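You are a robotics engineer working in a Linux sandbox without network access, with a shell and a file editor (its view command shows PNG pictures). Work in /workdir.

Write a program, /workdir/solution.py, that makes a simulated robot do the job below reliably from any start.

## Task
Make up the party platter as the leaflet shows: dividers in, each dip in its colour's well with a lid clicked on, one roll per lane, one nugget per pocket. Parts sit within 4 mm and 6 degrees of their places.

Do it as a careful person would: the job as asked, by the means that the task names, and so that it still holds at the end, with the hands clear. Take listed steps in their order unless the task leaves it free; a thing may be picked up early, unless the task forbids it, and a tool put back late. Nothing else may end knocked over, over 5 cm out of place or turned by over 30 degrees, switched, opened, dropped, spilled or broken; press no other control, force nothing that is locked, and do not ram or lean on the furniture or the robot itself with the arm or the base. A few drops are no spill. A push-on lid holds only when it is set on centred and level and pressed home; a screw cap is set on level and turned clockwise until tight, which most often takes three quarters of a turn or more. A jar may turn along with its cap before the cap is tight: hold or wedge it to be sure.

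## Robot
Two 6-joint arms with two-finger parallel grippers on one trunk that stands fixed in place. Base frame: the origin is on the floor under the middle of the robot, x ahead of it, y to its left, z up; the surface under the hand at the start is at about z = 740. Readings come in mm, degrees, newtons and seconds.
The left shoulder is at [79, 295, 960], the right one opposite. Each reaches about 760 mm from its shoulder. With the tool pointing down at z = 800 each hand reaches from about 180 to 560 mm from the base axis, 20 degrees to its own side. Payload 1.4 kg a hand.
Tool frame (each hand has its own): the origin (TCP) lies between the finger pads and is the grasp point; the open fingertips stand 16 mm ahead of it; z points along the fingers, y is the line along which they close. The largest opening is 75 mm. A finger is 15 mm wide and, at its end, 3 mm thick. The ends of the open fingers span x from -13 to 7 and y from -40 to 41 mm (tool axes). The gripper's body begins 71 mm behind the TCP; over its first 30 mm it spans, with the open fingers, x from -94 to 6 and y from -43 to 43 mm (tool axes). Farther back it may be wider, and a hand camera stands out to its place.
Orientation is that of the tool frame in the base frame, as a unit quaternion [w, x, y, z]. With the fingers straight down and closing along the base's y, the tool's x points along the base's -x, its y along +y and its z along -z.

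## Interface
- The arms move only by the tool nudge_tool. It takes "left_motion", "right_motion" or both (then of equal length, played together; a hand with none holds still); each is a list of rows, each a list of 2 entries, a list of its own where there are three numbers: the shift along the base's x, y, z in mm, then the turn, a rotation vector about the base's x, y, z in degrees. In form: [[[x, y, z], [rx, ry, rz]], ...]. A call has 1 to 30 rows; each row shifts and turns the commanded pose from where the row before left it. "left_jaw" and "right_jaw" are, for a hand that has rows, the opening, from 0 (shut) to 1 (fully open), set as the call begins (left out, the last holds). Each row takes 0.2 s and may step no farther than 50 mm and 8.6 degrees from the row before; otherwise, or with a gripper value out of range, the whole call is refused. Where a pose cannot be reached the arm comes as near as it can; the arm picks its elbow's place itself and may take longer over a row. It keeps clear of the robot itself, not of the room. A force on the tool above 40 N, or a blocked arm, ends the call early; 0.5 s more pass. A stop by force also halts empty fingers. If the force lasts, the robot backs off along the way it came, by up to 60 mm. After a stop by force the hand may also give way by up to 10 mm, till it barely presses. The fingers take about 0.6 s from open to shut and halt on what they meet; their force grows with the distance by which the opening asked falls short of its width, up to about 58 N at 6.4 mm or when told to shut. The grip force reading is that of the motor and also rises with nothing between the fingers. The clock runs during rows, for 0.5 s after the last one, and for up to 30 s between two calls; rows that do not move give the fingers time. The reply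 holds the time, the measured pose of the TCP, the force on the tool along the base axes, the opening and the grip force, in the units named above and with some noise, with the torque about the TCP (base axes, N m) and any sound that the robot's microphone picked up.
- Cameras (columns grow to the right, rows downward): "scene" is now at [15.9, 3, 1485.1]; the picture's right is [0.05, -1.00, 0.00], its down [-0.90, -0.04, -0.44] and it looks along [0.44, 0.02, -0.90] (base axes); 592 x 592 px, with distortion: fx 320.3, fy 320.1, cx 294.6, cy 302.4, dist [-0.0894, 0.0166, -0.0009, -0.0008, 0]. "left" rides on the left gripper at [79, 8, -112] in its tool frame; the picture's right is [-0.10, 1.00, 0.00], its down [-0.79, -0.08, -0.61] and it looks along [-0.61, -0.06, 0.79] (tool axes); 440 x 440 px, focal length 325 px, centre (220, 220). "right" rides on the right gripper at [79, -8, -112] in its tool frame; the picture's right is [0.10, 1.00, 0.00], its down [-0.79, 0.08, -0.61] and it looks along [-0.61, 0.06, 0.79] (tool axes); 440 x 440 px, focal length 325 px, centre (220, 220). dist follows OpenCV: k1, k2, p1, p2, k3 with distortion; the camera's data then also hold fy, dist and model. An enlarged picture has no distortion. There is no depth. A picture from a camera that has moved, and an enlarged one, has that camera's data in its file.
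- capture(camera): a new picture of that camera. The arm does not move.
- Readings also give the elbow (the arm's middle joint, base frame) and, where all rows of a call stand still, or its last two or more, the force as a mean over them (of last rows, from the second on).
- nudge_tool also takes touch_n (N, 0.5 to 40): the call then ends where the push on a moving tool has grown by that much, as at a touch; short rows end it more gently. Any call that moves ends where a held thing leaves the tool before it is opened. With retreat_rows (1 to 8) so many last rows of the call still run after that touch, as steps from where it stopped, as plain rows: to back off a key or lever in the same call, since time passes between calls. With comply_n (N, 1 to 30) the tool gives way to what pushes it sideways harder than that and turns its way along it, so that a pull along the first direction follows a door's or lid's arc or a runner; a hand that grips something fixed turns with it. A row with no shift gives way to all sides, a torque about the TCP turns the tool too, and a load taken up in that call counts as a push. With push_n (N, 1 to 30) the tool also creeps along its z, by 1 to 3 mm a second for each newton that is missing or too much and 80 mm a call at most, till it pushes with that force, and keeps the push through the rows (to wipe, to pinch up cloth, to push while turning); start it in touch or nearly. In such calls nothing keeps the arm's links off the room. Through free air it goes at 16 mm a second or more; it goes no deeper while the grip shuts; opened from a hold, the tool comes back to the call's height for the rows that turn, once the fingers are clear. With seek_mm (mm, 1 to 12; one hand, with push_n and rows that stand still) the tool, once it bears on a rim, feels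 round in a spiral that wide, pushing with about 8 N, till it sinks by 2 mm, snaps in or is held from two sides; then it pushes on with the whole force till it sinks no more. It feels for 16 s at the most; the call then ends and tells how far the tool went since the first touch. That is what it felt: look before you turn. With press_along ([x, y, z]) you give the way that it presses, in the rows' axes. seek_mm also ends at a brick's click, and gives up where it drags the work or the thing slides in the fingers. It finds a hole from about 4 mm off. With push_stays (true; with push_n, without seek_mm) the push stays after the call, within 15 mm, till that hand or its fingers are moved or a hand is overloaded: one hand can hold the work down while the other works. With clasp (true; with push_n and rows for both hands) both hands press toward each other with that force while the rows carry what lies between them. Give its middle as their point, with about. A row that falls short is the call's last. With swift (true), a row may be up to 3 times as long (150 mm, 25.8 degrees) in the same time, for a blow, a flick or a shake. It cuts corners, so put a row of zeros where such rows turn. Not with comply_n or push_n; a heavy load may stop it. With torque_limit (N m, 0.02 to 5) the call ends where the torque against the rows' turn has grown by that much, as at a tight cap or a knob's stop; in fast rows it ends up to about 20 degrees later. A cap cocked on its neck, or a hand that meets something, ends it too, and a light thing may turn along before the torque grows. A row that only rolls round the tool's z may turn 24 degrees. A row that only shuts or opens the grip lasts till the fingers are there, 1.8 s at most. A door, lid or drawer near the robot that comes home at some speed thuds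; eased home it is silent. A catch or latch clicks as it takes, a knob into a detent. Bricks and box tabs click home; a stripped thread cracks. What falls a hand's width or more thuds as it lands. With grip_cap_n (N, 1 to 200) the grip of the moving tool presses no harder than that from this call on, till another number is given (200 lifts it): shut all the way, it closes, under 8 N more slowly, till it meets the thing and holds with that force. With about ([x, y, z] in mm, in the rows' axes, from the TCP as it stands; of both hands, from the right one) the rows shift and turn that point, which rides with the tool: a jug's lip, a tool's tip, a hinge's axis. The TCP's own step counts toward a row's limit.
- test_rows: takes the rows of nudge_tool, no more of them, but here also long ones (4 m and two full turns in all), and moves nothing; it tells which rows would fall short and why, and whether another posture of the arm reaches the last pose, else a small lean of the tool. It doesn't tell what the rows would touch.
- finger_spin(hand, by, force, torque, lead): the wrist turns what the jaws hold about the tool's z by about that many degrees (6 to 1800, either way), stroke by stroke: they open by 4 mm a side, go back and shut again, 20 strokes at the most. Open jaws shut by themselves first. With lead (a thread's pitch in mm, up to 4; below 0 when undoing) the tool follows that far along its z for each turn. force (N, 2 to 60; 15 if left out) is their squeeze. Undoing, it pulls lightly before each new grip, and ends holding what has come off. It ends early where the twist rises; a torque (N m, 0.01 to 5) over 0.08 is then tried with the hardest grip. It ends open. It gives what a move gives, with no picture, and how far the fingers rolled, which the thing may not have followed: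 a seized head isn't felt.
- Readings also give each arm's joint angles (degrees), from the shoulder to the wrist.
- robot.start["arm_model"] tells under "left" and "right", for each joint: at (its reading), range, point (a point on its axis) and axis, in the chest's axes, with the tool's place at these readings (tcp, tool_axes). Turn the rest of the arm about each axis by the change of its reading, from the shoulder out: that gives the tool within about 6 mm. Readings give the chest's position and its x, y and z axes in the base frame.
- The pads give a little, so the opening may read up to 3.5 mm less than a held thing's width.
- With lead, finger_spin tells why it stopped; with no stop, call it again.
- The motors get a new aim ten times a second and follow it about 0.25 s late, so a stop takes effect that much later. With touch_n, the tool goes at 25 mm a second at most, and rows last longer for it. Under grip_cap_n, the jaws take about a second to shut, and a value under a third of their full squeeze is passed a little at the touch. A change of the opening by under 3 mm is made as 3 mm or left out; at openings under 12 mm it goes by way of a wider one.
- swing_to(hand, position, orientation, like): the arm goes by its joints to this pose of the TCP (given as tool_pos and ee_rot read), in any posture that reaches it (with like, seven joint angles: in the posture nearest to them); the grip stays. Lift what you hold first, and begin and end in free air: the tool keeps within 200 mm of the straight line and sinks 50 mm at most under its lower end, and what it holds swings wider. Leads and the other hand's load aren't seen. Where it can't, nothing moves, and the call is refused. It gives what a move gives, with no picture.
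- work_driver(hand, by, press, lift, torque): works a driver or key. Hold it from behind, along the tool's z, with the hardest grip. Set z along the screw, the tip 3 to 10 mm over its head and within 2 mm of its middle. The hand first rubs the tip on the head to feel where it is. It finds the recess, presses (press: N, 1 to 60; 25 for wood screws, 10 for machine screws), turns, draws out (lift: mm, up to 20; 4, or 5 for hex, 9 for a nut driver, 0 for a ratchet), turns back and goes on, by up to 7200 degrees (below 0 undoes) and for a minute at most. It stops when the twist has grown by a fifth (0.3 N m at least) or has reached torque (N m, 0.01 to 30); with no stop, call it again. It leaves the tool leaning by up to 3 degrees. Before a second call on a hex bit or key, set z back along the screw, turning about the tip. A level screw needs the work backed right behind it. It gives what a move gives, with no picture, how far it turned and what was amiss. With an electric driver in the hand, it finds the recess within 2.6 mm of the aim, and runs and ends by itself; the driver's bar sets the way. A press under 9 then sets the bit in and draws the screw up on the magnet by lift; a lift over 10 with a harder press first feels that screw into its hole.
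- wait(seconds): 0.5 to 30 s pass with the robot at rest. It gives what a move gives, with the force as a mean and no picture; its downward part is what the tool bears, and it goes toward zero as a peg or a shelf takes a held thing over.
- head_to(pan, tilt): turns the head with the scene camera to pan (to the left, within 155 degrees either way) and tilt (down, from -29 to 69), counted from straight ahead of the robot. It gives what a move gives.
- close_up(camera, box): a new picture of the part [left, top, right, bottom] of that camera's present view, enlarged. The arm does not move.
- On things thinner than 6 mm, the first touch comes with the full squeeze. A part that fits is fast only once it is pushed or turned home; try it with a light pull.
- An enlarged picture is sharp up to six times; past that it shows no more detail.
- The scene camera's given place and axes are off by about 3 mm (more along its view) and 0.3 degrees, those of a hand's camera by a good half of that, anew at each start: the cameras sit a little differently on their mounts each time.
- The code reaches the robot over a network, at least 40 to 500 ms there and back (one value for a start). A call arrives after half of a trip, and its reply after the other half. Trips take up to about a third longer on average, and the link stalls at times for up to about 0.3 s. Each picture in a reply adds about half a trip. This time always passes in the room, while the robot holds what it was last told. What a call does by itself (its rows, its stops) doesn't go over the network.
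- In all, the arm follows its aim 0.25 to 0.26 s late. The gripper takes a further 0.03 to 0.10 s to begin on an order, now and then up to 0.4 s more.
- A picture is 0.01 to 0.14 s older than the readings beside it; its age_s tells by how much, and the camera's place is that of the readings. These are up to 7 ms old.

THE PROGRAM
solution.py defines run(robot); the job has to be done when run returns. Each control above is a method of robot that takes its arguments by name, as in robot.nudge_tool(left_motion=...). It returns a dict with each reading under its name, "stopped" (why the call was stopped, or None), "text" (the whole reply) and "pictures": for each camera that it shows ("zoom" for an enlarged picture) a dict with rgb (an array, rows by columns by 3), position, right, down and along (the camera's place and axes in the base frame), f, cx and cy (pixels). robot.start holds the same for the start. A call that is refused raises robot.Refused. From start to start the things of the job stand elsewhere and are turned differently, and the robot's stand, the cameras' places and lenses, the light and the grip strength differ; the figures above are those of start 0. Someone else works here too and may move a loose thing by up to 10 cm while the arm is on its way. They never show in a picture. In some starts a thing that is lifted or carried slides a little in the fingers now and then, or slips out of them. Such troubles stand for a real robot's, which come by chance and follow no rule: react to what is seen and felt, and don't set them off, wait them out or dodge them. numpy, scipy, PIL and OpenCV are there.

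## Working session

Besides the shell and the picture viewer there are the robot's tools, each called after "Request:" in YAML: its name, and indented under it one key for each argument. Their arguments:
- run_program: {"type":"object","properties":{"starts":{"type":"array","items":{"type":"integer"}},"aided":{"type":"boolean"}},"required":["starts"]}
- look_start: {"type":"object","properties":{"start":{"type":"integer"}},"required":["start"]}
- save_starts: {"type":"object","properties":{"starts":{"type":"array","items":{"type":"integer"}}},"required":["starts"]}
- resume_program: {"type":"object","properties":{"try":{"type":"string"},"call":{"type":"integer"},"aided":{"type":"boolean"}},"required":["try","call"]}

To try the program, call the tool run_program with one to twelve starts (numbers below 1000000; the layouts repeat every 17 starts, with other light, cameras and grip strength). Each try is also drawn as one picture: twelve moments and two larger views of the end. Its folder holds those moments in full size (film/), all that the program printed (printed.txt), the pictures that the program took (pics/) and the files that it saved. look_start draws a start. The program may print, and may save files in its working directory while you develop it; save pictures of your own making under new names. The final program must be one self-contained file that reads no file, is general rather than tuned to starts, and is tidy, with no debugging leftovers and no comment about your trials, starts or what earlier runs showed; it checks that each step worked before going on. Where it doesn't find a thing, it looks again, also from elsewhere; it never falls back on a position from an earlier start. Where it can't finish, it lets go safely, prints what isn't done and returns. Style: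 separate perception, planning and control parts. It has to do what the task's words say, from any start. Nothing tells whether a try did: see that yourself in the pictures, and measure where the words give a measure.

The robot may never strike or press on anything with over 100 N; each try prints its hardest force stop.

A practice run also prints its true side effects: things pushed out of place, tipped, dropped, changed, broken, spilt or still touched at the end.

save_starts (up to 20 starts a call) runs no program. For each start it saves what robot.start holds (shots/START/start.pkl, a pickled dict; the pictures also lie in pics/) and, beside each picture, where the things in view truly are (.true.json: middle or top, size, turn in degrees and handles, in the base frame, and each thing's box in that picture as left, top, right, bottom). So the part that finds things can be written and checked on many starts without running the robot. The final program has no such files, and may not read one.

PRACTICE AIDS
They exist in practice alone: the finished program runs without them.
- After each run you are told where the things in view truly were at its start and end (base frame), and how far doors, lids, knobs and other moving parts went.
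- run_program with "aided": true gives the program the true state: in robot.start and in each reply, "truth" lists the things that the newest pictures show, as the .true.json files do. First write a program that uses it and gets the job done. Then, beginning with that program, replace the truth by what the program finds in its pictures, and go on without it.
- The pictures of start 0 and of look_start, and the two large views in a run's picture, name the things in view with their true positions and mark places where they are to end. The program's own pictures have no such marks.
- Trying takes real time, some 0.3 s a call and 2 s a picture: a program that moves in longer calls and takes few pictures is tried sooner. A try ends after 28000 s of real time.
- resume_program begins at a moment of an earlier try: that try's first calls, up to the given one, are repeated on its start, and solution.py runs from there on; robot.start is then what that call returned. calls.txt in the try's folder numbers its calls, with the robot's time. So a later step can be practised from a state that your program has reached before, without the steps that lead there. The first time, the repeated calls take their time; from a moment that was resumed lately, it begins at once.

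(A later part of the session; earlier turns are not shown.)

```bash
cd /workdir && cat src/60_table.py src/65_cameras.py src/70_room.py
```

```text
# ======================================================================================
# Perception: what is known of the table
# ======================================================================================

def within(pose, half, points):
    return outside_box(apply(inverse(pose), points), half) < 0


# For each kind: the least score of its outline in a search, and the least share of its edges that must be found.
CONVINCING = {DIVIDER: (0.6, 0.7), CUP: (0.35, 0.45), LID: (0.35, 0.55), ROLL: (0.8, 0.6), NUGGET: (0.8, 0.78)}


def convincing(kind, fit, leniency=0.0):
    return fit.visible >= 16 and fit.share > CONVINCING[kind][1] * (1 - leniency)


class Table:
    """The platter, the boards, the leaflet and every part that has been found."""
    MANY_POINTS = 30

    def __init__(self, calibration):
        self.calibration = calibration
        self.boards, self.leaflet, self.clips, self.parts = [], None, [], []
        self.places = [Place.at(kind, spot) for kind, spots in LEAFLET_STEPS for spot in spots]

    # ---- where things are

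    @property
    def platter(self):
        return self.calibration.platter()

    def goal(self, place):
        return self.platter @ place.pose

    def parts_of(self, kind):
        return [part for part in self.parts if part.kind is kind]

    def places_of(self, kind):
        return [place for place in self.places if place.kind is kind]

    def ground(self, points):
        """The height of the table, a board or the platter at some points."""
        on_board = np.any([within(board, BOARD_HALF, points) for board in self.boards], 0)
        relief = platter_relief(apply(inverse(self.platter), points))
        return TABLE + np.where(relief > 0, relief, BOARD * on_board)

    def suits(self, part, place):
        if part.kind is CUP:
            return place is min(self.places_of(CUP), key=lambda well: abs(wrap(well.hue - part.hue)))
        return part.kind is place.kind

    def miss(self, part, place):
        """How far a part is from a place: in mm and in degrees."""
        off = inverse(self.goal(place)) @ part.pose
        turn = 0.0 if part.kind.round else abs(wrap(heading(off), 180))
        pitch = np.arcsin(min(abs(off[2, 0]), 1)) / DEG
        return norm(off[:3, 3]), float(np.hypot(turn, slant(off) if part.kind.round else pitch))

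    def occupant(self, place):
        """The part that lies at a place, however badly."""
        near = [part for part in self.parts_of(place.kind) if self.miss(part, place)[0] < 19]
        return min(near, key=lambda part: self.miss(part, place)[0], default=None)

    def settled(self, part):
        return any(self.occupant(place) is part and self.suits(part, place) for place in self.places_of(part.kind))

    def blocker(self, place):
        """The part that lies at a place or reaches into it."""
        def intrudes(part):
            points = apply(inverse(self.goal(place)) @ part.pose, surface(-0.8 * part.kind.half, 0.8 * part.kind.half, 6))
            return (outside_box(points, place.kind.half, min(place.kind.half[:2])) < 0).any() and not self.settled(part)

        return self.occupant(place) or next(filter(intrudes, self.parts), None)

    def stacked(self, part, kind):
        """The lid on a cup, or the cup under a lid."""
        return next((other for other in self.parts_of(kind) if {kind, part.kind} == {CUP, LID}
                     and norm((other.centre - part.centre)[:2]) < 19), None)

    def resting(self, kind, pose):
        """The pose in which a part would lie still where it is, and the doubt about that."""
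        level = frame(pose[:3, 3], rz(heading(pose)))
        for place in self.places_of(kind):
            way = self.goal(place)[:3, 3] - pose[:3, 3]
            if norm(way[:2]) < 15:
                height, tilt = {DIVIDER: (6, [1, 3]), LID: (2, [4, 4])}.get(kind, (0.7, [2, 2]))
                return shifted(level, UP * way[2]), spread([4, 4, height], [*tilt, 8])
        sole = apply(level, circle(72) * [*kind.sole, 0])
        heights = self.ground(sole)
        plane = linprog([0, 0, 1], A_ub=-np.c_[sole[:, :2] - pose[:2, 3], np.ones(72)], b_ub=-heights,
                        bounds=[(-0.4, 0.4), (-0.4, 0.4), (None, None)]).x
        centre = np.r_[pose[:2, 3], plane[2] + kind.half[2]]
        height, tilt = (0.5, 1.0) if np.ptp(heights) < 1 else (1.5, 5.0)
        tipped = rot(np.arctan([plane[1], -plane[0], 0]) / DEG)
        return frame(centre, tipped @ level[:3, :3]), spread([5, 5, height], [tilt, tilt, 9])

    # ---- the platter in a picture

    def sight(self, view):
        """Finds the platter in a view near where it is expected, and calibrates on it."""
        mask = view.covered.copy()
        for part in self.parts:
            view.cover(mask, part.corners, 1.5)
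        expected, doubt = self.platter, self.calibration.doubt(view)
        wide = np.trace(doubt[:2, :2]) > 3 ** 2
        start = align_rings(view, expected) if wide and view.camera != "scene" else None
        fit = fit_platter(view, expected, doubt, mask, start, wide)
        if fit.visible < self.MANY_POINTS or fit.share < 0.55:
            return False
        self.calibration.update(view, expected, doubt, fit)
        self.carry_along(expected)
        return True

    def carry_along(self, old_platter):
        for part in self.parts:
            if within(old_platter, PLATTER_HALF, part.centre):
                part.pose = self.platter @ inverse(old_platter) @ part.pose

    def read_ring_colours(self, view):
        for place in self.places_of(CUP):
            ring = circle(24) * (RING_INNER + RING_OUTER) / 2 + (*place.pose[:2, 3], RING_TOP)
            place.hue = hue_at(view, apply(self.platter, ring))

    # ---- the parts in a picture

    def hiding(self, view, part):
        """The mask of what hides a part or looks like it."""
        mask, kind = view.covered.copy(), part.kind
        for other in self.parts:
            nearer = view.local(other.centre)[2] < view.local(part.centre)[2] and other.corners[:, 2].max() > part.centre[2]
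            alike = other.kind is kind or kind.food and (other.kind.food or other.kind is CUP)
            if other is not part and (alike or nearer) and other is not self.stacked(part, other.kind):
                view.cover(mask, other.corners, 1.5)
        for well in WELLS if kind.food else ():
            view.cover(mask, apply(self.platter, circle(16) * RING_OUTER + (*well, RING_TOP)))
        return mask

    def locate(self, part, views, reach=6.0):
        """Fits a part that lies at rest near its known pose."""
        masks = [(view, self.hiding(view, part)) for view in views]
        fits = []
        for turn in (0, 180) if part.kind is NUGGET else (0,):
            first = fit_part(part.kind, masks, *self.resting(part.kind, part.pose @ frame(R=rz(turn))), reach=reach)
            fits.append(fit_part(part.kind, masks, *self.resting(part.kind, first.pose), first.pose, reach / 2))
        return max(fits, key=lambda fit: fit.share)

    def review(self, views, parts):
        """Looks at known parts again; gives those that are plainly not where they were."""
        gone = []
        for part in parts:
            fits = [self.locate(part, [view]) for view in views
                    if view.clear(view.project(part.corners)).any() and not self.stacked(part, LID)]
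            good = [fit for fit in fits if convincing(part.kind, fit, 0.2)]
            if good:
                part.pose = max(good, key=lambda fit: fit.matched).pose
            elif any(fit.visible >= self.MANY_POINTS for fit in fits):
                gone.append(part)
        return gone

    def forget(self, parts):
        self.parts = [part for part in self.parts if part not in parts]

    def around(self, part, distance):
        return [other for other in self.parts if other is not part and norm(other.centre - part.centre) < distance]

    def missing(self):
        return [kind for kind, _ in LEAFLET_STEPS if len(self.parts_of(kind)) < kind.count]

    def search(self, kind, views, leniency=0.0):
        """Adds the parts of a kind that some views show and that are not yet known."""
        guesses = []
        for view in views:
            mask = view.covered.copy()
            for other in self.parts:
                if other.kind is kind or other.kind.food and kind.food:
                    view.cover(mask, other.corners)
            guesses += [(score, pose, view) for score, pose in search_parts(view, kind, mask)]
        for score, pose, view in sorted(guesses, key=lambda guess: -guess[0]):
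            if score < CONVINCING[kind][0] * (1 - leniency) or len(self.parts_of(kind)) == kind.count:
                break
            drop = self.resting(kind, pose)[0][2, 3] - pose[2, 3]
            part = Part(kind, shifted(pose, (pose[:3, 3] - view.eye) * drop / (pose[2, 3] - view.eye[2])))
            if not self.taken(part):
                fit = self.locate(part, [view], 9)
                part.pose = fit.pose
                if fit.visible >= self.MANY_POINTS and convincing(kind, fit, leniency) and not self.taken(part):
                    part.hue = hue_at(view, apply(fit.pose, lathe((8, SAUCE_LEVEL), (18, SAUCE_LEVEL))))
                    self.parts.append(part)

    def taken(self, part):
        """Whether what was found at a pose is already accounted for."""
        rivals = [other for other in self.parts if not (part.kind is LID and other.kind is CUP)]
        return any(within(other.pose, other.kind.half + 4, part.centre) for other in rivals)


class Cameras:
    """Takes pictures, and marks in each what the robot and the leaflet cover."""

    def __init__(self, robot, arms, table):
        self.robot, self.arms, self.table = robot, arms, table
        self.whole_scene = None

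    def view(self, camera, picture):
        view = View(picture, self.table.calibration.camera(camera, stated_pose(picture)), camera)
        for arm in self.arms.values():
            if arm.hand == camera:
                view.cover_hand(view.pose @ inverse(arm.model.mount), arm.gap)
            else:
                view.cover_arm(arm.hand, arm.joints + arm.model.offsets)
        view.cover(view.covered, box(PLATE_LOW, PLATE_HIGH), 3)
        if self.table.leaflet is not None:
            view.cover(view.covered, apply(self.table.leaflet, LEAFLET), 4)
        return view

    def capture(self, camera):
        return self.view(camera, self.robot.capture(camera=camera)["pictures"][camera])

    def overview(self):
        self.whole_scene = self.capture("scene")
        return self.whole_scene

    def close_up(self, points):
        uv = self.whole_scene.project(points)
        size = np.array(self.whole_scene.covered.shape[::-1]) - 1
        half = min(np.ptp(uv, axis=0).max(), size.min()) / 2
        middle = np.clip((uv.min(0) + uv.max(0)) / 2, half, size - half)
        reply = self.robot.close_up(camera="scene", box=[int(v) for v in (*(middle - half), *(middle + half))])
        return self.view("scene", reply["pictures"]["zoom"])

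    def platter(self):
        return self.close_up(apply(self.table.platter, box((-135, -180, 15), (135, 180, 15))))

    def sides(self):
        y = self.table.platter[1, 3]
        return [self.close_up(box((160, y + side * 150, TABLE), (far, y + side * 560, TABLE)))
                for side, far in ((1, 820), (-1, 700))]


# ======================================================================================
# Planning: where a hand fits
# ======================================================================================

CARRY_HEIGHT = TABLE + 60      # above everything that lies on the table


def finger_points(shut, opened):
    """Points on both fingers, from the pads at one opening to the backs at a wider one."""
    points = []
    for z in (16, 13, 9, 4, -2, -9, -17, -26, -38, -52, -66):
        back = np.interp(z, (-70, -25, 2, 14, 16), (-70, -42, -16, -7, -4))
        front = np.interp(z, (11, 16), (8, 5))
        thickness = np.interp(z, (-66, -53, -30, -5, 11, 16), (24, 22, 13, 4.6, 3, 2))
        xs = np.linspace(back, front, 5)
        points += [(x, side * y, z) for x in xs for side in (-1, 1) for y in (shut / 2 + 1, opened / 2 + thickness)]
    return np.array(points)


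CAMERA_POINTS = np.vstack([lathe((15, -21), (26, -5), (24, 12)), [(0, 0, -26)]])[:, ::-1] * [-1, 1, 1] + [86, 0, -129]
BODY_POINTS = np.vstack([surface((-98, -52, -104), (10, 52, -68), 14), CAMERA_POINTS,
                         lathe((38, -125), (55, -150), (75, -175), (70, -220)) - [WRIST_TO_TCP[0], 0, 0]])


def hand_points(shut, opened):
    return np.vstack([finger_points(shut, opened), BODY_POINTS])


def guarded_points(gap):
    """The edges of the boxes around a hand that the robot keeps clear of its own body."""
    boxes = [((-9, 7), gap / 2 + 3.3, (-20, 16)), ((-52, 6.5), gap / 2 + 13.8, (-51, -22)),
             ((-85, 6), gap / 2 + 24, (-68, -51)), ((-94, 6), 43, (-101, -71))]
    edges = [combinations(xs, (-y, y), np.linspace(*zs, 7)).T for xs, y, zs in boxes]
    return np.vstack(edges + [CAMERA_POINTS])


def strain(model, tools, gap):
    """How awkward some tool poses are for an arm; infinite where it cannot take them."""
    q = model.rough_joints(tools)
    slack = np.nan_to_num(np.minimum(q - JOINT_LOW, JOINT_HIGH - q), nan=-1)
    cost = np.where(slack.min(-1) > 0, (ramp(slack, 14, 0) ** 2).sum(-1), np.inf)
    near = np.isfinite(cost) & (tools[..., 0, 3] < PLATE_HIGH[0] + 200)
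    points = apply(forward(model.hand, q[near]), guarded_points(gap))
    from_plate = np.linalg.norm(np.maximum(np.maximum(PLATE_LOW - points, points - PLATE_HIGH), 0), axis=-1)
    from_arm = np.linalg.norm((points - shoulder(model.hand))[..., :2], axis=-1) - 62
    room = np.minimum(from_plate, from_arm).min(-1, initial=np.inf)
    cost[near] += np.where(room > 7.5, ramp(room, 20, 7.5) ** 2, np.inf)
    return cost


class Room:
    """A map of how high things reach, in cells of one mm."""
    LOW, HIGH = np.array([60, -760]), np.array([1000, 760])

    def __init__(self, table, without=None):
        self.cells = np.full(self.HIGH - self.LOW, TABLE, np.float32)
        self.widened = {}
        for board in table.boards:
            self.add(apply(board, box((*-BOARD_HALF, 0), (*BOARD_HALF, BOARD))))
        for clip in table.clips:
            self.add(apply(clip, CLIP_RAIL))
        self.add_relief(table.platter, block([*PLATTER_HALF, 0]), platter_relief)
        self.add_relief(table.leaflet, LEAFLET, lambda points: np.interp(points[..., 0], *LEAFLET[:3, ::2].T, 0, 0)
                        * (abs(points[..., 1]) < LEAFLET[:, 1].max()))
        for part in table.parts:
            if part is not without:
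                self.add(part.corners)

    def window(self, points):
        low, high = (np.clip(v[:2], self.LOW, self.HIGH).astype(int) for v in (points.min(0) - 2, points.max(0) + 3))
        (a, b), (c, d) = low - self.LOW, high - self.LOW
        return self.cells[a:c, b:d], low, high

    def add(self, corners):
        cells, low, _ = self.window(corners)
        if cells.size:
            body = np.zeros(cells.shape, np.float32)
            outline = cv2.convexHull((corners[:, 1::-1] - low[::-1]).astype(np.float32))[:, 0]
            fill(body, outline, float(corners[:, 2].max()))
            np.maximum(cells, body, out=cells)

    def add_relief(self, pose, corners, relief):
        cells, low, high = self.window(apply(pose, corners))
        points = apply(inverse(pose), ground_grid(low + 0.5, high, TABLE, 1))
        np.maximum(cells, TABLE + relief(points).astype(np.float32), out=cells)

    def height(self, points, margin):
        """The highest thing within a margin of each point."""
        if margin not in self.widened:
            disc = cv2.getStructuringElement(cv2.MORPH_ELLIPSE if margin < 6 else cv2.MORPH_RECT, (2 * margin + 1,) * 2)
            self.widened[margin] = cv2.dilate(self.cells, disc)
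        at = (np.clip(points[..., :2], self.LOW, self.HIGH - 1) - self.LOW).astype(int)
        return self.widened[margin][at[..., 0], at[..., 1]]

    def clearance(self, poses, points, margin):
        """How far a body stays above everything, at each of some poses."""
        points = apply(poses, points)
        return (points[..., 2] - self.height(points, margin)).min(-1)


def way_out(tool):
    """The line along which open fingers come and go: upward, clear of the plate, and along their pads."""
    closing = tool[..., :3, 1]
    wish = UP + [0.6, 0, 0] * ramp(apply(tool, [[0, 0, FINGER_TIP]])[..., 0] - PLATE_HIGH[0], 45, 20)
    return unit(wish - closing * (closing * wish).sum(-1, keepdims=True))


def hovering(tool, foot):
    """The pose on the way out at which a part's foot has risen to the carrying height."""
    way = way_out(tool)
    return shifted(tool, way * np.maximum(CARRY_HEIGHT - foot, 30) / way[..., 2:])


def route(model, room, start, end, points, gap):
    """Joint angles that lead from one posture to another with the hand's points in free air."""
    ends = model.rough_pose(np.array([start, end]))
    count = int(max(norm(difference(*ends)[:3]) / 22, abs(end - start).max() / 5)) + 3
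    t = np.linspace(0, 1, count)[:, None]
    direct = model.rough_pose(start + (end - start) * t)
    lowest = apply(direct, points)[..., 2].min(1, keepdims=True)
    floor, bulge = min(lowest[0, 0], lowest[-1, 0]), np.minimum(1.4 * np.sin(np.pi * t), 1)
    inward = (shoulder(model.hand) + [290, 0, 0] - direct[:, :3, 3]) * [1, 1, 0]
    for rise, pull in ((0, 0), (0, 0.15), (35, 0), (35, 0.3), (90, 0), (90, 0.4), (90, 0.8), (160, 0.8)):
        tools = shifted(direct, UP * np.maximum(floor + rise * bulge - lowest, 0) + pull * bulge * inward)
        if np.isfinite(strain(model, tools[1:-1], gap)).all():
            clearance = room.clearance(tools, points, 12)
            if clearance.min() >= min(6, clearance[0], clearance[-1]):
                return model.rough_joints(tools)[1:]
    return None


def lookout(model, room, target, yaw, tilt=0.0, distance=280.0):
    """A tool pose, as near to the wish as may be, from which the hand's camera sees a point past the fingers."""
    turn, nod, lean, farther = combinations(range(-60, 61, 10), range(-40, 31, 10), (-20, 0, 20), (-0.25, 0, 0.25, 0.5))
    R = pointing(yaw + turn, tilt + nod, lean)
    ahead = model.mount[:3, 3] + np.outer(distance * (1 + farther), model.mount[:3, :3] @ [0, -0.17, 1])
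    tools = frame(target - (R @ ahead[..., None])[..., 0], R)
    cost = (turn / 30) ** 2 + (nod / 25) ** 2 + (lean / 20) ** 2 + (farther / 0.25) ** 2 + 2 * strain(model, tools, FULL_GAP)
    points = hand_points(FULL_GAP, FULL_GAP)
    cost[(room.clearance(tools, points, 25) < 20) | (apply(tools, points)[..., 2].min(1) < CARRY_HEIGHT)] = np.inf
    return tools[cost.argmin()] if np.isfinite(cost.min()) else None
```

```bash
cd /workdir && cat src/75_moves.py src/80_arm.py
```

```text
# ======================================================================================
# Planning: grips and moves
# ======================================================================================

class Grips:
    """The ways to hold a kind of part: tool poses in the part's frame, with a cost and a width each.

    The tool's axis passes through the part at a level above its middle and some way along it,
    and the fingertips reach a depth beyond that point.
    """

    def __init__(self, kind, levels, depths, yaws, tilts, leans=(0,), alongs=(0,), best_tilt=0):
        yaw, tilt, lean, along, level, depth = combinations(yaws, tilts, leans, alongs, levels, depths)
        R = pointing(yaw, tilt, lean)
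        self.tools = frame(np.c_[along, 0 * along, level] + R[:, :, 2] * (depth - FINGER_TIP)[:, None], R)
        self.widths = np.ptp(R[:, :, 1] @ kind.hull.T, axis=1)
        skew = 0 if kind.round else abs(wrap(yaw, 180))
        self.costs = (((tilt - best_tilt) / 25) ** 2 + (lean / 11) ** 2 + (along / (0.35 * kind.half[0])) ** 2
                      + 3 * (1 - depth / depths[0]) ** 2 + level - levels[0] + np.minimum(skew / 12, 4))


ALL_ROUND = range(0, 360, 15)
GRIPS = {
    DIVIDER: Grips(DIVIDER, (9,), (10, 6), (0, 180), range(-20, 41, 5), alongs=range(-60, 61, 15), best_tilt=15),
    CUP: Grips(CUP, (13,), (11, 8), ALL_ROUND, range(-20, 46, 5)),
    LID: Grips(LID, (1.5,), (4, 3, 2), ALL_ROUND, range(-20, 36, 5)),
    ROLL: Grips(ROLL, (0,), (7, 5, 3, 1), (0, 180), range(-30, 41, 10), range(-42, 43, 6), range(-30, 31, 15)),
    NUGGET: Grips(NUGGET, (0, 3), (7, 5, 3, 0, -3), ALL_ROUND, (*range(-30, 31, 10), 36, 42, 46, 49, 52),
                  (-20, -14, -7, 0, 7, 14, 20)),
}

# Each: how much wider than the part the fingers open, the margin around them, and what that costs.
PICK_OPENINGS = ((15, 4, 0.0), (9, 2, 0.7), (5.5, 1, 2.5))
RELEASE_OPENINGS = ((9, 3, 0.0), (5.5, 2, 0.3), (5, 1, 1.5))


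@dataclass
class Move:
    """One pick and place."""
    part: Part
    hand: str
    choice: int                # of the kind's grips
    pick_gap: float
    release_gap: float
    goal: np.ndarray           # where the part is let go
    cost: float
    place: Place = None        # none for a stop on the way

    @property
    def grip(self):
        return GRIPS[self.part.kind].tools[self.choice]

    @property
    def width(self):
        return GRIPS[self.part.kind].widths[self.choice]


def rate_grips(model, room, kind, pose, chosen, openings):
    """For some of a kind's grips: what it costs to use each on a part at a pose, and how wide to open."""
    grips, foot = GRIPS[kind], apply(pose, kind.hull)[:, 2].min()
    tools, widths = pose @ grips.tools[chosen], grips.widths[chosen]
    if not len(chosen):
        return widths, widths
    above = hovering(tools, foot)
    between = [shifted(tools, (above - tools)[:, :3, 3] * share) for share in (0.3, 0.6)]
    effort = strain(model, tools, widths.max() + 6)
    for stop in (above, *between):
        able = np.isfinite(effort)
        effort[able] = np.maximum(effort[able], strain(model, stop[able], widths.max() + 6))
    costs, gaps = np.full(len(tools), np.inf), np.zeros(len(tools))
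    for width, (wider, margin, price) in itertools.product(np.unique(widths.round()), openings):
        left = np.flatnonzero(np.isfinite(effort) & np.isinf(costs) & (widths.round() == width))
        gap = min(max(width + wider, 14), FULL_GAP)
        for stop in (tools, *between):
            left = left[room.clearance(stop[left], hand_points(width, gap), margin) > (1.2 if margin > 1 else 0)]
        costs[left], gaps[left] = effort[left] + price, gap
    return costs, gaps


class Planner:
    """Chooses the next move toward filling some places."""
    EASY, RELAY = 5.0, 2.0
    TIERS = 0, 1, 2.5, 5, 8, 12, np.inf

    def __init__(self, table, setbacks=0):
        self.table, self.setbacks = table, setbacks
        self.models = {hand: table.calibration.arm(hand) for hand in SIDE}
        self.rooms, self.known_picks = {}, {}

    def room(self, part):
        if part not in self.rooms:
            self.rooms[part] = Room(self.table, without=part)
        return self.rooms[part]

    def picks(self, part, pose, hand, tier):
        """The grips of one range of cost that take a part at a pose, with their costs and openings."""
        key = part, pose.tobytes(), hand, tier
        if key not in self.known_picks:
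            own = GRIPS[part.kind].costs
            own = own + np.random.default_rng(self.setbacks).random(len(own)) * min(0.5 * self.setbacks, 4)
            chosen = np.flatnonzero((own >= tier[0]) & (own < tier[1]))
            costs, gaps = rate_grips(self.models[hand], self.room(part), part.kind, pose, chosen, PICK_OPENINGS)
            self.known_picks[key] = chosen, costs + own[chosen], gaps
        return self.known_picks[key]

    def direct(self, part, start, goal, limit=np.inf):
        """The best single move that takes a part from one pose to another for less than a limit."""
        kind, room, best = part.kind, self.room(part), None
        for tier, (hand, model) in itertools.product(zip(self.TIERS, self.TIERS[1:]), self.models.items()):
            if tier[0] >= limit:
                break
            chosen, pick_costs, pick_gaps = self.picks(part, start, hand, tier)
            for turn, drop in itertools.product(range(0, 360, 30 if kind.round else 180), (0, 1.5, 3) if kind.food else (0,)):
                able = np.flatnonzero(pick_costs < limit)
                end = shifted(goal @ frame(R=rz(turn)), UP * drop)
                costs, gaps = rate_grips(model, room, kind, end, chosen[able], RELEASE_OPENINGS)
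                costs += pick_costs[able] + 0.3 * drop + abs(wrap(heading(end) - heading(start))) / 200
                if costs.min(initial=np.inf) < limit:
                    k, limit = costs.argmin(), costs.min()
                    best = Move(part, hand, chosen[able[k]], pick_gaps[able[k]], gaps[k], end, limit)
        return best

    def stops(self, part):
        """Free, level spots on the boards where a part can be put down on its way, the handiest first."""
        table, kind, room = self.table, part.kind, self.room(part)
        x, y, yaw = combinations(range(250, 480, 25), range(-450, 460, 25), (0, 90))
        spots = frame(np.c_[x, y, 0 * x + TABLE + BOARD + kind.half[2]], table.platter[:3, :3] @ rz(yaw))
        under = apply(spots, surface(-kind.half * [1, 1, 0], kind.half * [1, 1, 0], 8))
        level = (room.height(under, 14) < TABLE + BOARD + 1) & (room.height(under, 0) > TABLE + BOARD - 1)
        spots = spots[level.all(1) & (np.linalg.norm(spots[:, :3, 3] - part.centre, axis=1) > 30)]
        order = np.linalg.norm(spots[:, :2, 3] - (330, np.sign(part.centre[1]) * 230), axis=1).argsort()
        return list(spots[order[:15:3]]) if kind is not DIVIDER else []

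    def relay(self, part, place, limit):
        """The first of several moves that take a part to a place, with the cost of them all."""
        table, goal, best = self.table, self.table.goal(place), None
        pockets = [table.goal(other) for other in table.places_of(part.kind)
                   if part.kind is NUGGET and other is not place and not table.blocker(other)]
        for stop in pockets + self.stops(part):
            first = self.direct(part, part.pose, stop, limit - self.RELAY)
            if first:
                second = self.direct(part, stop, goal, limit - self.RELAY - first.cost)
                first.cost += self.RELAY + (second.cost if second else 40 + norm(stop[:3, 3] - goal[:3, 3]) / 50)
                if first.cost < limit:
                    best, limit = first, first.cost
        return best

    def aside(self, part):
        return next(filter(None, (self.direct(part, part.pose, stop) for stop in self.stops(part))), None)

    def fill(self, place):
        table, best = self.table, None
        blocker = table.blocker(place)
        if blocker and not table.suits(blocker, place):
            return self.aside(blocker)
        kept = [table.occupant(other) for other in table.places[:table.places.index(place)]]
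        parts = [blocker] if blocker else [part for part in table.parts if table.suits(part, place) and part not in kept]
        for part in sorted(parts, key=table.settled):
            if not (best and table.settled(part) and best.cost < self.EASY):
                best = self.direct(part, part.pose, table.goal(place), best.cost if best else np.inf) or best
        if best:
            best.place = place
        for part in parts if not best or best.cost > self.EASY else ():
            best = self.relay(part, place, best.cost if best else np.inf) or best
        return best

    def still_possible(self, move):
        """Whether a move's grip suits its part as now seen; sets the opening anew."""
        part = move.part
        (cost,), (gap,) = rate_grips(self.models[move.hand], self.room(part), part.kind, part.pose, [move.choice], PICK_OPENINGS)
        move.pick_gap = gap
        return np.isfinite(cost)

    def press(self, lid):
        """The hand and the tool pose that put shut fingertips on the middle of a lid."""
        R = pointing(*combinations(ALL_ROUND, range(-20, 36, 5)))
        lowest = np.c_[np.clip(-R[:, 2, 0] * 30, -4, 5), 0 * R[:, 2, 0], 0 * R[:, 2, 0] + FINGER_TIP]
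        tools = frame(lid.centre + UP * LID.half[2] - (R @ lowest[..., None])[..., 0], R)
        costs = {hand: strain(model, tools, 0) + strain(model, hovering(tools, lid.centre[2]), 0) + 10 * (1 + R[:, 2, 2])
                 for hand, model in self.models.items()}
        hand = min(costs, key=lambda hand: costs[hand].min())
        return hand, tools[costs[hand].argmin()]

    def next_move(self, places):
        return next(filter(None, map(self.fill, places)), None)


# ======================================================================================
# Control: one arm
# ======================================================================================

class Setback(Exception):
    """A step did not go as planned; the job looks again and tries anew."""


class Arm:
    """Moves one arm to true poses, making up for its errors and for the friction in its joints."""
    STILL = [[0.0, 0.0, 0.0], [0.0, 0.0, 0.0]]
    SAG = np.array([0, -0.15, -0.03, -0.08, 0, 0])
    FRICTION = np.array([0.2, 0.35, 0.28, 0.18, 0.25, 0.25])

    def __init__(self, robot, hand, calibration):
        self.robot, self.hand, self.calibration = robot, hand, calibration
        self.reply = robot.start
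        self.aim, self.aim_known = self.read_pose, False

    @property
    def model(self):
        return self.calibration.arm(self.hand)

    @property
    def read_pose(self):
        return frame(self.reply[self.hand + "_tool_pos"], from_quaternion(self.reply[self.hand + "_ee_rot"]))

    @property
    def joints(self):
        return solve_joints(self.hand, self.read_pose)

    @property
    def pose(self):
        return self.model.true_pose(self.read_pose)

    @property
    def gap(self):
        return float(self.reply[self.hand + "_finger_gap"])

    def lose_aim(self):
        self.aim, self.aim_known = self.read_pose, False

    def send(self, rows, gap=None, **options):
        if gap is not None:
            options[self.hand + "_jaw"] = float(np.clip(gap / FULL_GAP, 0, 1))
        for first in range(0, len(rows), 30):
            self.reply = self.robot.nudge_tool(**{self.hand + "_motion": rows[first:first + 30]}, **options)
            if self.reply["stopped"] or "out of reach" in self.reply["text"]:
                self.lose_aim()
                raise Setback(f"the {self.hand} arm was stopped: {self.reply['stopped'] or 'out of reach'}")

    def follow(self, path, speed, gap=None):
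        """Takes the aim through a list of joint angles, at most `speed` mm in a row."""
        if np.isnan(path).any():
            raise Setback(f"the {self.hand} arm does not reach")
        rows, before = [], solve_joints(self.hand, self.aim)
        for q in path:
            size = np.linalg.norm(difference(forward(self.hand, q), self.aim).reshape(2, 3), axis=1)
            for between in np.linspace(before, q, int((size / [speed, min(speed / 3, 7)]).max()) + 2)[1:]:
                pose = forward(self.hand, between)
                rows.append(difference(pose, self.aim).reshape(2, 3).tolist())
                self.aim = pose
            before = q
        self.send(rows, gap)

    def track(self, path, speed, gap=None):
        """Takes the arm itself through a list of joint angles: the aim runs ahead by the joints' lag."""
        steps = np.diff(np.vstack([self.joints, path]), axis=0)
        lags = self.SAG + self.FRICTION * np.tanh(steps / 0.1)
        self.follow(np.vstack([self.joints + lags[0], path + lags]), speed, gap)

    def find_aim(self):
        """After the robot's own swing to where the arm is, its aim is known exactly. For free air only."""
        aim = self.read_pose
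        try:
            self.reply = self.robot.swing_to(hand=self.hand, position=aim[:3, 3].tolist(),
                                             orientation=to_quaternion(aim[:3, :3]).tolist(),
                                             like=np.insert(self.joints, 2, 0.0).tolist())
            self.aim, self.aim_known = aim, True
        except self.robot.Refused:
            self.lose_aim()

    def glide(self, goal, speed=10.0, gap=None):
        """Moves the tool along a straight line."""
        model, here = self.model, self.pose
        way = difference(goal, here)
        count = int(max(norm(way[:3]) / speed, norm(way[3:]) / 3)) + 1
        self.track(np.array([model.joints(changed(here, way * k / count)) for k in range(1, count + 1)]), 1.3 * speed, gap)

    def creep(self, goal):
        """Moves the aim slowly by what is still missing to a pose nearby."""
        q = self.model.joints(goal)
        if not np.isnan(q).any():
            q = solve_joints(self.hand, changed(self.aim, difference(forward(self.hand, q), self.read_pose)))
        self.follow([q], 2.5)

    def come_down(self, goal, way, entry, points, tolerance):
        """Comes down on a pose in stages, each of which makes up for the miss of the one before.

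        It passes the height `entry` only once some points of the tool are in line within a tolerance.
        """
        for again in (True, True, False):
            self.glide(shifted(goal, way * (entry + 14)), 6)
            for height in (8, 4.5, 2):
                self.creep(shifted(goal, way * (entry + height)))
            off = apply(self.pose, points) - apply(goal, points)
            if np.linalg.norm(np.cross(off, way), axis=1).max() < tolerance or not again:
                break
            self.glide(shifted(goal, way * (entry + 26)), 6)
        for height in np.linspace(entry, 0, int(entry / 8) + 3)[1:]:
            self.creep(shifted(goal, way * height))

    def set_gap(self, gap, force=200):
        self.send([self.STILL] * (3 if gap else 6), gap, grip_cap_n=force)

    def push_down(self, force):
        """Presses on what lies under the fingertips; tells whether it clicked."""
        self.send([self.STILL] * 10, push_n=force, press_along=[0, 0, -1])
        self.lose_aim()
        return "click" in self.reply["text"].lower()
```

```bash
cd /workdir && cat src/85_handling.py src/90_job.py; cat dev/trace.py dev/dbg.py
```

```text
# ======================================================================================
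# Control: taking, putting and pressing
# ======================================================================================

PARKED = np.array([-42.0, -8, 97, 72, 90, 0])


@dataclass
class Load:
    """A part in a hand."""
    move: Move
    held: np.ndarray           # the part in the tool's frame
    origin: np.ndarray         # where it was taken from
    gap: float


class Hands:
    """Carries out single moves, one arm at a time, and checks each against the cameras and the readings."""

    def __init__(self, arms, table, cameras):
        self.arms, self.table, self.cameras = arms, table, cameras
        self.load = None

    # ---- through free air

    def outline(self, arm, gap):
        """Points of a hand and of what it holds, in the tool's frame."""
        points = hand_points(gap, gap)
        if self.load and self.load.move.hand == arm.hand:
            half = self.load.move.part.kind.half
            points = np.vstack([points, apply(self.load.held, surface(-half, half, 20))])
        return points

    def rise(self, arm):
        tool = arm.pose
        lowest = apply(tool, self.outline(arm, arm.gap))[:, 2].min()
        if lowest < CARRY_HEIGHT - 12:
            arm.glide(hovering(tool, lowest), 6)

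    def go(self, arm, q, gap=None):
        self.rise(arm)
        if not arm.aim_known:
            arm.find_aim()
        room = Room(self.table, without=self.load.move.part if self.load else None)
        widest = max(arm.gap, gap or 0)
        for stops in ([q], [PARKED * [0.3, 1, 1, 1, 1, 1], q]):
            legs = [route(arm.model, room, start, end, self.outline(arm, widest), widest)
                    for start, end in zip([arm.joints, *stops], stops)]
            if all(leg is not None for leg in legs):
                return arm.track(np.vstack(legs), 30 if self.load else 45, gap)
        raise Setback(f"the {arm.hand} arm finds no free way")

    def park(self, arm):
        if abs(arm.joints - PARKED).max() > 3:
            self.go(arm, PARKED)

    def travel(self, arm, tool, gap=None):
        for other in self.arms.values():
            if other is not arm:
                self.park(other)
        q = arm.model.joints(tool)
        if np.isnan(q).any():
            raise Setback(f"the {arm.hand} arm does not reach")
        self.go(arm, q, gap)

    def look_at(self, arm, target, yaw, tilt=0.0, distance=280.0):
        """A view of a point from the hand's camera, if the arm finds a pose for it."""
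        tool = lookout(arm.model, Room(self.table), target, yaw, tilt, distance)
        if tool is not None:
            self.travel(arm, tool, FULL_GAP)
            return self.cameras.capture(arm.hand)

    # ---- taking

    def approach(self, move):
        """Brings the hand over a part and looks at it and its neighbours from there."""
        arm, part = self.arms[move.hand], move.part
        self.travel(arm, hovering(part.pose @ move.grip, part.corners[:, 2].min()), move.pick_gap)
        view = self.cameras.capture(arm.hand)
        if within(self.table.platter, PLATTER_HALF, part.centre):
            self.table.sight(view)
        fit = self.table.locate(part, [view], 9)
        if not convincing(part.kind, fit, 0.2):
            raise Setback(f"the {part.kind.name} is not where it was")
        part.pose = fit.pose
        doubtful = self.table.review([view], self.table.around(part, 110))
        if doubtful and self.table.review([self.cameras.close_up(part.centre + block([130, 130, 0]))], doubtful):
            raise Setback(f"something near the {part.kind.name} has been moved")

    def take(self, move):
        arm, part, kind = self.arms[move.hand], move.part, move.part.kind
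        tool, tips = part.pose @ move.grip, [[0, 0, FINGER_TIP]]
        above = hovering(tool, part.corners[:, 2].min())
        if abs(arm.gap - move.pick_gap) > 2:
            arm.set_gap(move.pick_gap)
        entry = part.corners[:, 2].max() - apply(tool, tips)[0, 2]
        arm.come_down(tool, way_out(tool), entry, tips, min((move.pick_gap - move.width) / 2 - 1, 2.5))
        arm.set_gap(0, kind.grip_force)
        if not max(move.width - 8, 1.2) < arm.gap < move.width + 3:
            arm.set_gap(move.pick_gap)
            raise Setback(f"the fingers missed the {kind.name}")
        planned = inverse(move.grip)
        slid = difference(inverse(arm.pose) @ part.pose, planned) * [1, 0, 1, 0, 1, 0]
        self.load = Load(move, changed(planned, slid), part.pose, arm.gap)
        arm.glide(shifted(arm.pose, (above - tool)[:3, 3]), 6)
        self.check_hold()

    def holding(self):
        return self.arms[self.load.move.hand].gap > max(self.load.gap - 8, 1.2)

    def check_hold(self):
        if not self.holding():
            raise Setback(f"the {self.load.move.part.kind.name} slipped out")

    # ---- putting

    def look_at_load(self, on_platter):
        """Measures how the part lies in the hand, and where the platter is from here."""
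        load, part, arm = self.load, self.load.move.part, self.arms[self.load.move.hand]
        part.pose = arm.pose @ load.held
        views = [self.cameras.capture(arm.hand)]
        if on_platter:
            seen = self.table.sight(views[0])
            if not seen or part.kind is DIVIDER:
                views.append(self.cameras.platter())
                if not self.table.sight(views[1]) and not seen:
                    raise Setback("the platter is not where it was")
        tool = views[0].pose @ inverse(arm.model.mount)
        part.pose = tool @ load.held
        axes = np.kron(np.eye(2), tool[:3, :3])
        doubt = axes @ IN_HAND[part.kind] @ axes.T
        fit = fit_part(part.kind, [(view, self.table.hiding(view, part)) for view in views], part.pose, doubt, reach=7)
        if convincing(part.kind, fit, 0.3):
            part.pose = fit.pose
        load.held = inverse(arm.pose) @ part.pose

    def put(self, goal):
        """Sets the load down at a pose and draws the hand back."""
        load, part, arm = self.load, self.load.move.part, self.arms[self.load.move.hand]
        kind, relative = part.kind, inverse(self.table.platter) @ goal
        on_platter, foot = within(self.table.platter, PLATTER_HALF, goal[:3, 3]), goal[2, 3] - part.kind.half[2]
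        self.travel(arm, hovering(goal @ inverse(load.held), foot))
        for _ in range(4):
            self.check_hold()
            self.look_at_load(on_platter)
            goal = self.table.platter @ relative if on_platter else goal
            tool = goal @ inverse(load.held)
            ends = apply(load.held, [(x * kind.half[0] * (not kind.round), 0, 0) for x in (-1, 1)])
            arm.come_down(tool, way_out(tool), kind.entry, ends, 0.9 if kind is DIVIDER else 1.5)
            if kind.food or (arm.pose - tool)[2, 3] < 3.5:
                break
            arm.glide(hovering(tool, foot), 6)
        else:
            raise Setback(f"the {kind.name} does not go in")
        arm.set_gap(max(load.move.release_gap, arm.gap + 6))
        part.pose, self.load = arm.pose @ load.held, None
        arm.glide(hovering(tool, foot), 6)

    def check_put(self, move):
        """Sees where a part has come to rest."""
        arm, part, table = self.arms[move.hand], move.part, self.table
        if part.kind is DIVIDER:
            views = [self.look_at(arm, part.centre, 70 * SIDE[arm.hand], 0, 300), self.cameras.platter()]
        else:
            views = [self.cameras.capture(arm.hand)]
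        views = [view for view in views if view and (not move.place or table.sight(view))]
        fit = table.locate(part, views)
        if not convincing(part.kind, fit, 0.2):
            raise Setback(f"the {part.kind.name} is not where it was put")
        part.pose = fit.pose

    def press(self, lid, hand, tool):
        """Presses a lid home with shut fingertips."""
        arm, above = self.arms[hand], hovering(tool, lid.centre[2])
        self.travel(arm, above, 0)
        arm.come_down(shifted(tool, UP), UP, 2, [[0, 0, FINGER_TIP]], 2.5)
        for force in (14, 22, 30):
            lid.clicked = lid.clicked or arm.push_down(force)
        arm.glide(above, 6)

    def free(self):
        """Puts back what a hand still holds."""
        if self.load and self.holding():
            self.put(self.load.origin)
        elif self.load:
            self.table.forget([self.load.move.part])
            self.load = None


# ======================================================================================
# The job
# ======================================================================================

class Job:
    ALLOWED, AIMED_FOR = (4.0, 6.0), (2.6, 4.0)     # mm and degrees off a place
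    TRIES_PER_PLACE = 6

    def __init__(self, robot):
        self.calibration = Calibration()
        self.table = Table(self.calibration)
        self.arms = {hand: Arm(robot, hand, self.calibration) for hand in SIDE}
        self.cameras = Cameras(robot, self.arms, self.table)
        self.hands = Hands(self.arms, self.table, self.cameras)
        self.setbacks = 0

    # ---- looking

    def find_platter(self):
        """Gives a close view of the platter, after searching the whole table for it if need be."""
        view = self.cameras.platter()
        if self.table.sight(view):
            return view
        old = self.table.platter
        self.calibration.loosen_platter(10, 3, search_platter(self.cameras.overview()))
        self.table.carry_along(old)
        view = self.cameras.platter()
        if not self.table.sight(view):
            raise Setback("the platter is not to be seen")
        return view

    def survey(self):
        """Brings the knowledge of the table up to date, from the scene camera."""
        table = self.table
        for arm in self.arms.values():
            self.hands.park(arm)
        views = [self.find_platter(), *self.cameras.sides()]
        table.forget(table.review(views, table.parts))
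        for kind in table.missing():
            table.search(kind, views)
        return views

    def search_closely(self, views):
        """Looks for missing parts with the hands' cameras, first where the scene camera sees least."""
        table = self.table
        spots = [(x, board[1, 3] + y) for x in (195, 640, 420) for y in (70, -70) for board in table.boards]
        for x, y in spots + [(x, table.platter[1, 3]) for x in (195, 400)]:
            left = y > table.platter[1, 3]
            if any(kind.food == left for kind in table.missing()) or table.missing() and x == 420:
                arm = self.arms["left" if left else "right"]
                view = self.hands.look_at(arm, np.array([x, y, TABLE + 15]), 0, -30 if x < 300 else 0)
                views += [view] * bool(view)
                for kind in table.missing():
                    table.search(kind, views[-1:])
        for kind in table.missing():
            table.search(kind, views, leniency=0.3)

    def calibrate(self, arm):
        """Learns an arm's errors from views of the platter; they count only if it stayed in place."""
        for _ in range(3):
            before = copy.deepcopy(vars(self.calibration))
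            centre = self.table.platter[:3, 3] + UP * 10
            bearing = np.arctan2(*(centre - shoulder(arm.hand))[1::-1]) / DEG
            views = (self.hands.look_at(arm, centre, bearing + yaw * SIDE[arm.hand], tilt, distance)
                     for yaw, tilt, distance in ((0, 0, 300), (55, 10, 250), (-50, 0, 300), (-10, -20, 300)))
            sights = sum(bool(view) and self.table.sight(view) for view in views)
            self.hands.park(arm)
            if self.table.sight(self.cameras.platter()) and sights >= 3:
                return
            vars(self.calibration).update(before)
            self.survey()
        raise Setback(f"the {arm.hand} camera does not find the platter")

    def get_ready(self):
        table = self.table
        for arm in self.arms.values():
            arm.find_aim()
            arm.track(np.linspace(arm.joints, PARKED, 12)[1:], 45, FULL_GAP)
        overview = self.cameras.overview()
        self.calibration.loosen_platter(10, 3, search_platter(overview))
        table.read_ring_colours(self.find_platter())
        table.boards, table.leaflet = search_boards(overview, table.platter), search_leaflet(overview, table.platter)
        for arm in self.arms.values():
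            self.calibrate(arm)
        self.search_closely(self.survey())
        table.clips = [divider.pose for divider in table.parts_of(DIVIDER)]

    # ---- doing

    def in_place(self, place, limits):
        part = self.table.occupant(place)
        return bool(part) and self.table.suits(part, place) and all(np.less(self.table.miss(part, place), limits))

    def seated(self, place):
        return self.in_place(place, self.AIMED_FOR if place.tries < 3 else self.ALLOWED)

    def done(self, place):
        if place.kind is LID and self.table.occupant(place) and self.table.occupant(place).clicked:
            return True
        return self.seated(place) and place.kind is not LID

    def open_places(self, kind):
        places = self.table.places_of(kind)
        if kind is LID:
            places = [place for place, well in zip(places, self.table.places_of(CUP)) if self.in_place(well, self.ALLOWED)]
        return [place for place in places if not self.done(place) and place.tries < self.TRIES_PER_PLACE]

    def advance(self, places):
        """Does one thing toward filling some places; tells whether there was any."""
        place, planner = places[0], Planner(self.table, self.setbacks)
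        if place.kind is LID and self.seated(place):
            place.tries += 1
            lid = self.table.occupant(place)
            self.hands.press(lid, *planner.press(lid))
            return True
        move = planner.next_move([place for place in places if not self.seated(place)])
        if move:
            self.hands.approach(move)
            if Planner(self.table).still_possible(move):
                self.hands.take(move)
                (move.place or place).tries += bool(move.place)
                self.hands.put(move.goal)
                self.hands.check_put(move)
        return bool(move)

    def recover(self, setback):
        print("Trying anew:", setback)
        self.setbacks += 1
        self.hands.free()
        self.search_closely(self.survey())

    def do_step(self, kind):
        self.setbacks, setback = 0, None
        for _ in range(5 * kind.count + 6):
            try:
                if setback:
                    self.recover(setback)
                places, setback = self.open_places(kind), None
                if not places or not self.advance(places):
                    return
            except Setback as error:
                setback = error

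    def work(self):
        self.get_ready()
        for _ in range(3):
            for kind, _ in LEAFLET_STEPS:
                self.do_step(kind)
            self.search_closely(self.survey())
            if not any(self.open_places(kind) for kind, _ in LEAFLET_STEPS):
                break

    def report(self):
        undone = [place for place in self.table.places
                  if not (self.done(place) or place.kind is not LID and self.in_place(place, self.ALLOWED))]
        for place in undone:
            print(f"Not done: {place.kind.name} {self.table.places_of(place.kind).index(place) + 1}")
        if not undone:
            print("The platter is made up.")


def run(robot):
    job = Job(robot)
    try:
        job.work()
    except Setback as setback:
        print("Giving up:", setback)
    job.report()

# ---- development tracing
import time as _t, traceback as _tb
def _desc(m):
    R=m.grip[:3,:3]; lean=np.degrees(np.arcsin(R[2,1])); tilt=np.degrees(np.arctan2(-R[2,0],-R[2,2])); yaw=np.degrees(np.arctan2(-R[0,1],R[1,1]))
    return '%s %s(%d,%d)->(%d,%d)%s c%.1f y%d t%d l%d a%d g%d/%d/%d'%(m.hand[0],m.part.kind.name,*m.part.centre[:2],*m.goal[:2,3],'' if m.place else '*',m.cost,round(yaw),round(tilt),round(lean),m.grip[0,3]*(m.part.kind in(ROLL,DIVIDER)),m.width,m.pick_gap,m.release_gap)
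def _wrap(cls,name,before=None,after=None):
    f=getattr(cls,name)
    def g(*a,**k):
        c=before(*a,**k) if before else None
        o=f(*a,**k)
        if after: after(o,c,*a,**k)
        return o
    setattr(cls,name,g)
_S={'lag':[],'fits':[],'n':0}
def _n(): return '#%d'%(len(_S['log'].log)-1)
def _ap(o,c,s,m): say('  seen',difference(m.part.pose,c),_S['fit'])
def _ab(s,m): say(_n(),'t%d'%s.arms[m.hand].reply['t'],'MOVE',_desc(m)); return m.part.pose
_wrap(Hands,'approach',_ab,_ap)
_fp=fit_part
def fit_part(kind,views,expected,doubt,start=None,reach=5.0):
    f=_fp(kind,views,expected,doubt,start,reach); _S['lastfit']=(kind.name,f.matched,f.visible); return f
def _loc(o,c,s,part,views,reach=6):
    if reach==9 or _S.get('want'): _S['fit']=(o.matched,o.visible)
_wrap(Table,'locate',None,_loc)
def _si(o,c,s,v): say('  sight',_n(),v.camera,o,_S['pf'],difference(v.pose,c)[:3]) if not o or _S.get('v') else None
_pf=fit_platter
def fit_platter(*a,**k): f=_pf(*a,**k); _S['pf']=(f.matched,f.visible); return f
_wrap(Table,'sight',lambda s,v:v.pose,_si)
_wrap(Hands,'look_at_load',lambda s,p:s.load.held,lambda o,c,s,p:say('  held',_n(),difference(s.load.held,c),_S['lastfit'],'platter',_S.get('pf'),'gap',s.arms[s.load.move.hand].gap))
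def _cd(s,*a): _S['cd']=len(_S['log'].log)
_wrap(Arm,'come_down',_cd,lambda o,c,s,goal,*a:say('  down',_n(),len(_S['log'].log)-_S['cd'],'miss',difference(s.pose,goal),'lag',difference(s.aim,s.read_pose)[:3]))
_wrap(Arm,'set_gap',None,lambda o,c,s,gap,force=200:say('  shut',s.gap,s.reply[s.hand+'_finger_force']) if gap==0 else None)
_wrap(Arm,'push_down',lambda s,f:s.pose,lambda o,c,s,f:say('  push',f,o,difference(s.pose,c)[:3],s.reply[s.hand+'_contact_force']))
def _cp(o,c,s,m): say('  put',_n(),_S['fit'],difference(m.part.pose,s.table.goal(m.place) if m.place else m.goal)[:3],np.array(s.table.miss(m.part,m.place)) if m.place else ''); _S['want']=0
_wrap(Hands,'check_put',lambda s,m:_S.update(want=1),_cp)
_wrap(Job,'recover',lambda s,e:say(_n(),'SETBACK',e,_S.get('fit')))
_wrap(Job,'survey',None,lambda o,c,s:say(_n(),'survey',[len(s.table.parts_of(k)) for k,_ in LEAFLET_STEPS]))
_wrap(Hands,'look_at',None,lambda o,c,s,arm,t,*a:say(_n(),'look',arm.hand,t,bool(o)) if not o or _S.get('ready') else None)
def _rd(o,c,s): _S['ready']=1; say('ready',[len(s.table.parts_of(k)) for k,_ in LEAFLET_STEPS],'platter',s.calibration.state[30:],'offsets',s.calibration.state[9:12],s.calibration.state[21:24])
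_wrap(Job,'get_ready',None,_rd)
_wrap(Table,'review',None,lambda o,c,s,v,p:say('  gone',_n(),[(q.kind.name,q.centre) for q in o]) if o else None)
def _fo(o,c,s,path,speed,gap=None): _S['lag'].append((s.hand,c,np.array(path),s.joints,solve_joints(s.hand,s.aim),speed,s.aim_known))
_wrap(Arm,'follow',lambda s,*a,**k:s.joints,_fo)
def _se(o,c,s,*a,**k):
    x={k:v for k,v in s.reply.items() if k.split('_')[0].split()[0] not in('left','right','chest','head','t','text','truth','pictures') and v}
    if x: say('  reply',_n(),x)
_wrap(Arm,'send',None,_se)
def _cv(o,c,s,camera,picture): _S.setdefault('views',[]).append((len(_S['log'].log)-1,camera,s.table.calibration.state.copy(),s.table.calibration.covariance.copy(),[(p.kind.name,p.pose,p.hue) for p in s.table.parts],{h:a.reply for h,a in s.arms.items()}))
_wrap(Cameras,'view',None,_cv)
def _rp(s):
    T=s.table; _S['world']=(T.boards,T.leaflet,T.clips,[p.hue for p in T.places])
    say('END',_n(),'t',s.arms['left'].reply['t'],[(pl.kind.name[0],*np.round(T.miss(T.occupant(pl),pl),1).tolist()) if T.occupant(pl) else None for pl in T.places]); say('platter',s.calibration.state[30:])
_wrap(Job,'report',_rp)
_wrap(Job,'__init__',None,lambda o,c,s,r:_S.update(job=s))
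_run=run
def run(robot):
    robot=_S['log']=Log(robot); t0=_t.time()
    try: _run(robot)
    except Exception: say(_tb.format_exc()); print('CRASH',_tb.format_exc()[-600:])
    finally:
        T=_S['job'].table; say('real %.0f s'%(_t.time()-t0)); robot.save(); _pk.dump({'lag':_S['lag'],'views':_S.get('views'),'world':(T.boards,T.leaflet,T.clips,[p.hue for p in T.places])},open('dev.pkl','wb'))

import pickle as _pk
np.set_printoptions(precision=1,suppress=True,linewidth=200,floatmode='fixed',sign=' ')
class Log:
    def __init__(s,robot): s.r=robot; s.log=[('start',{},robot.start)]; s.start=robot.start; s.Refused=robot.Refused
    def __getattr__(s,n):
        def f(**k):
            o=getattr(s.r,n)(**k); s.log.append((n,k,o)); return o
        return f
    def save(s): _pk.dump(s.log,open('log.pkl','wb'))
_out=open('out.txt','w')
def say(*a): print(*a,file=_out,flush=True)
```

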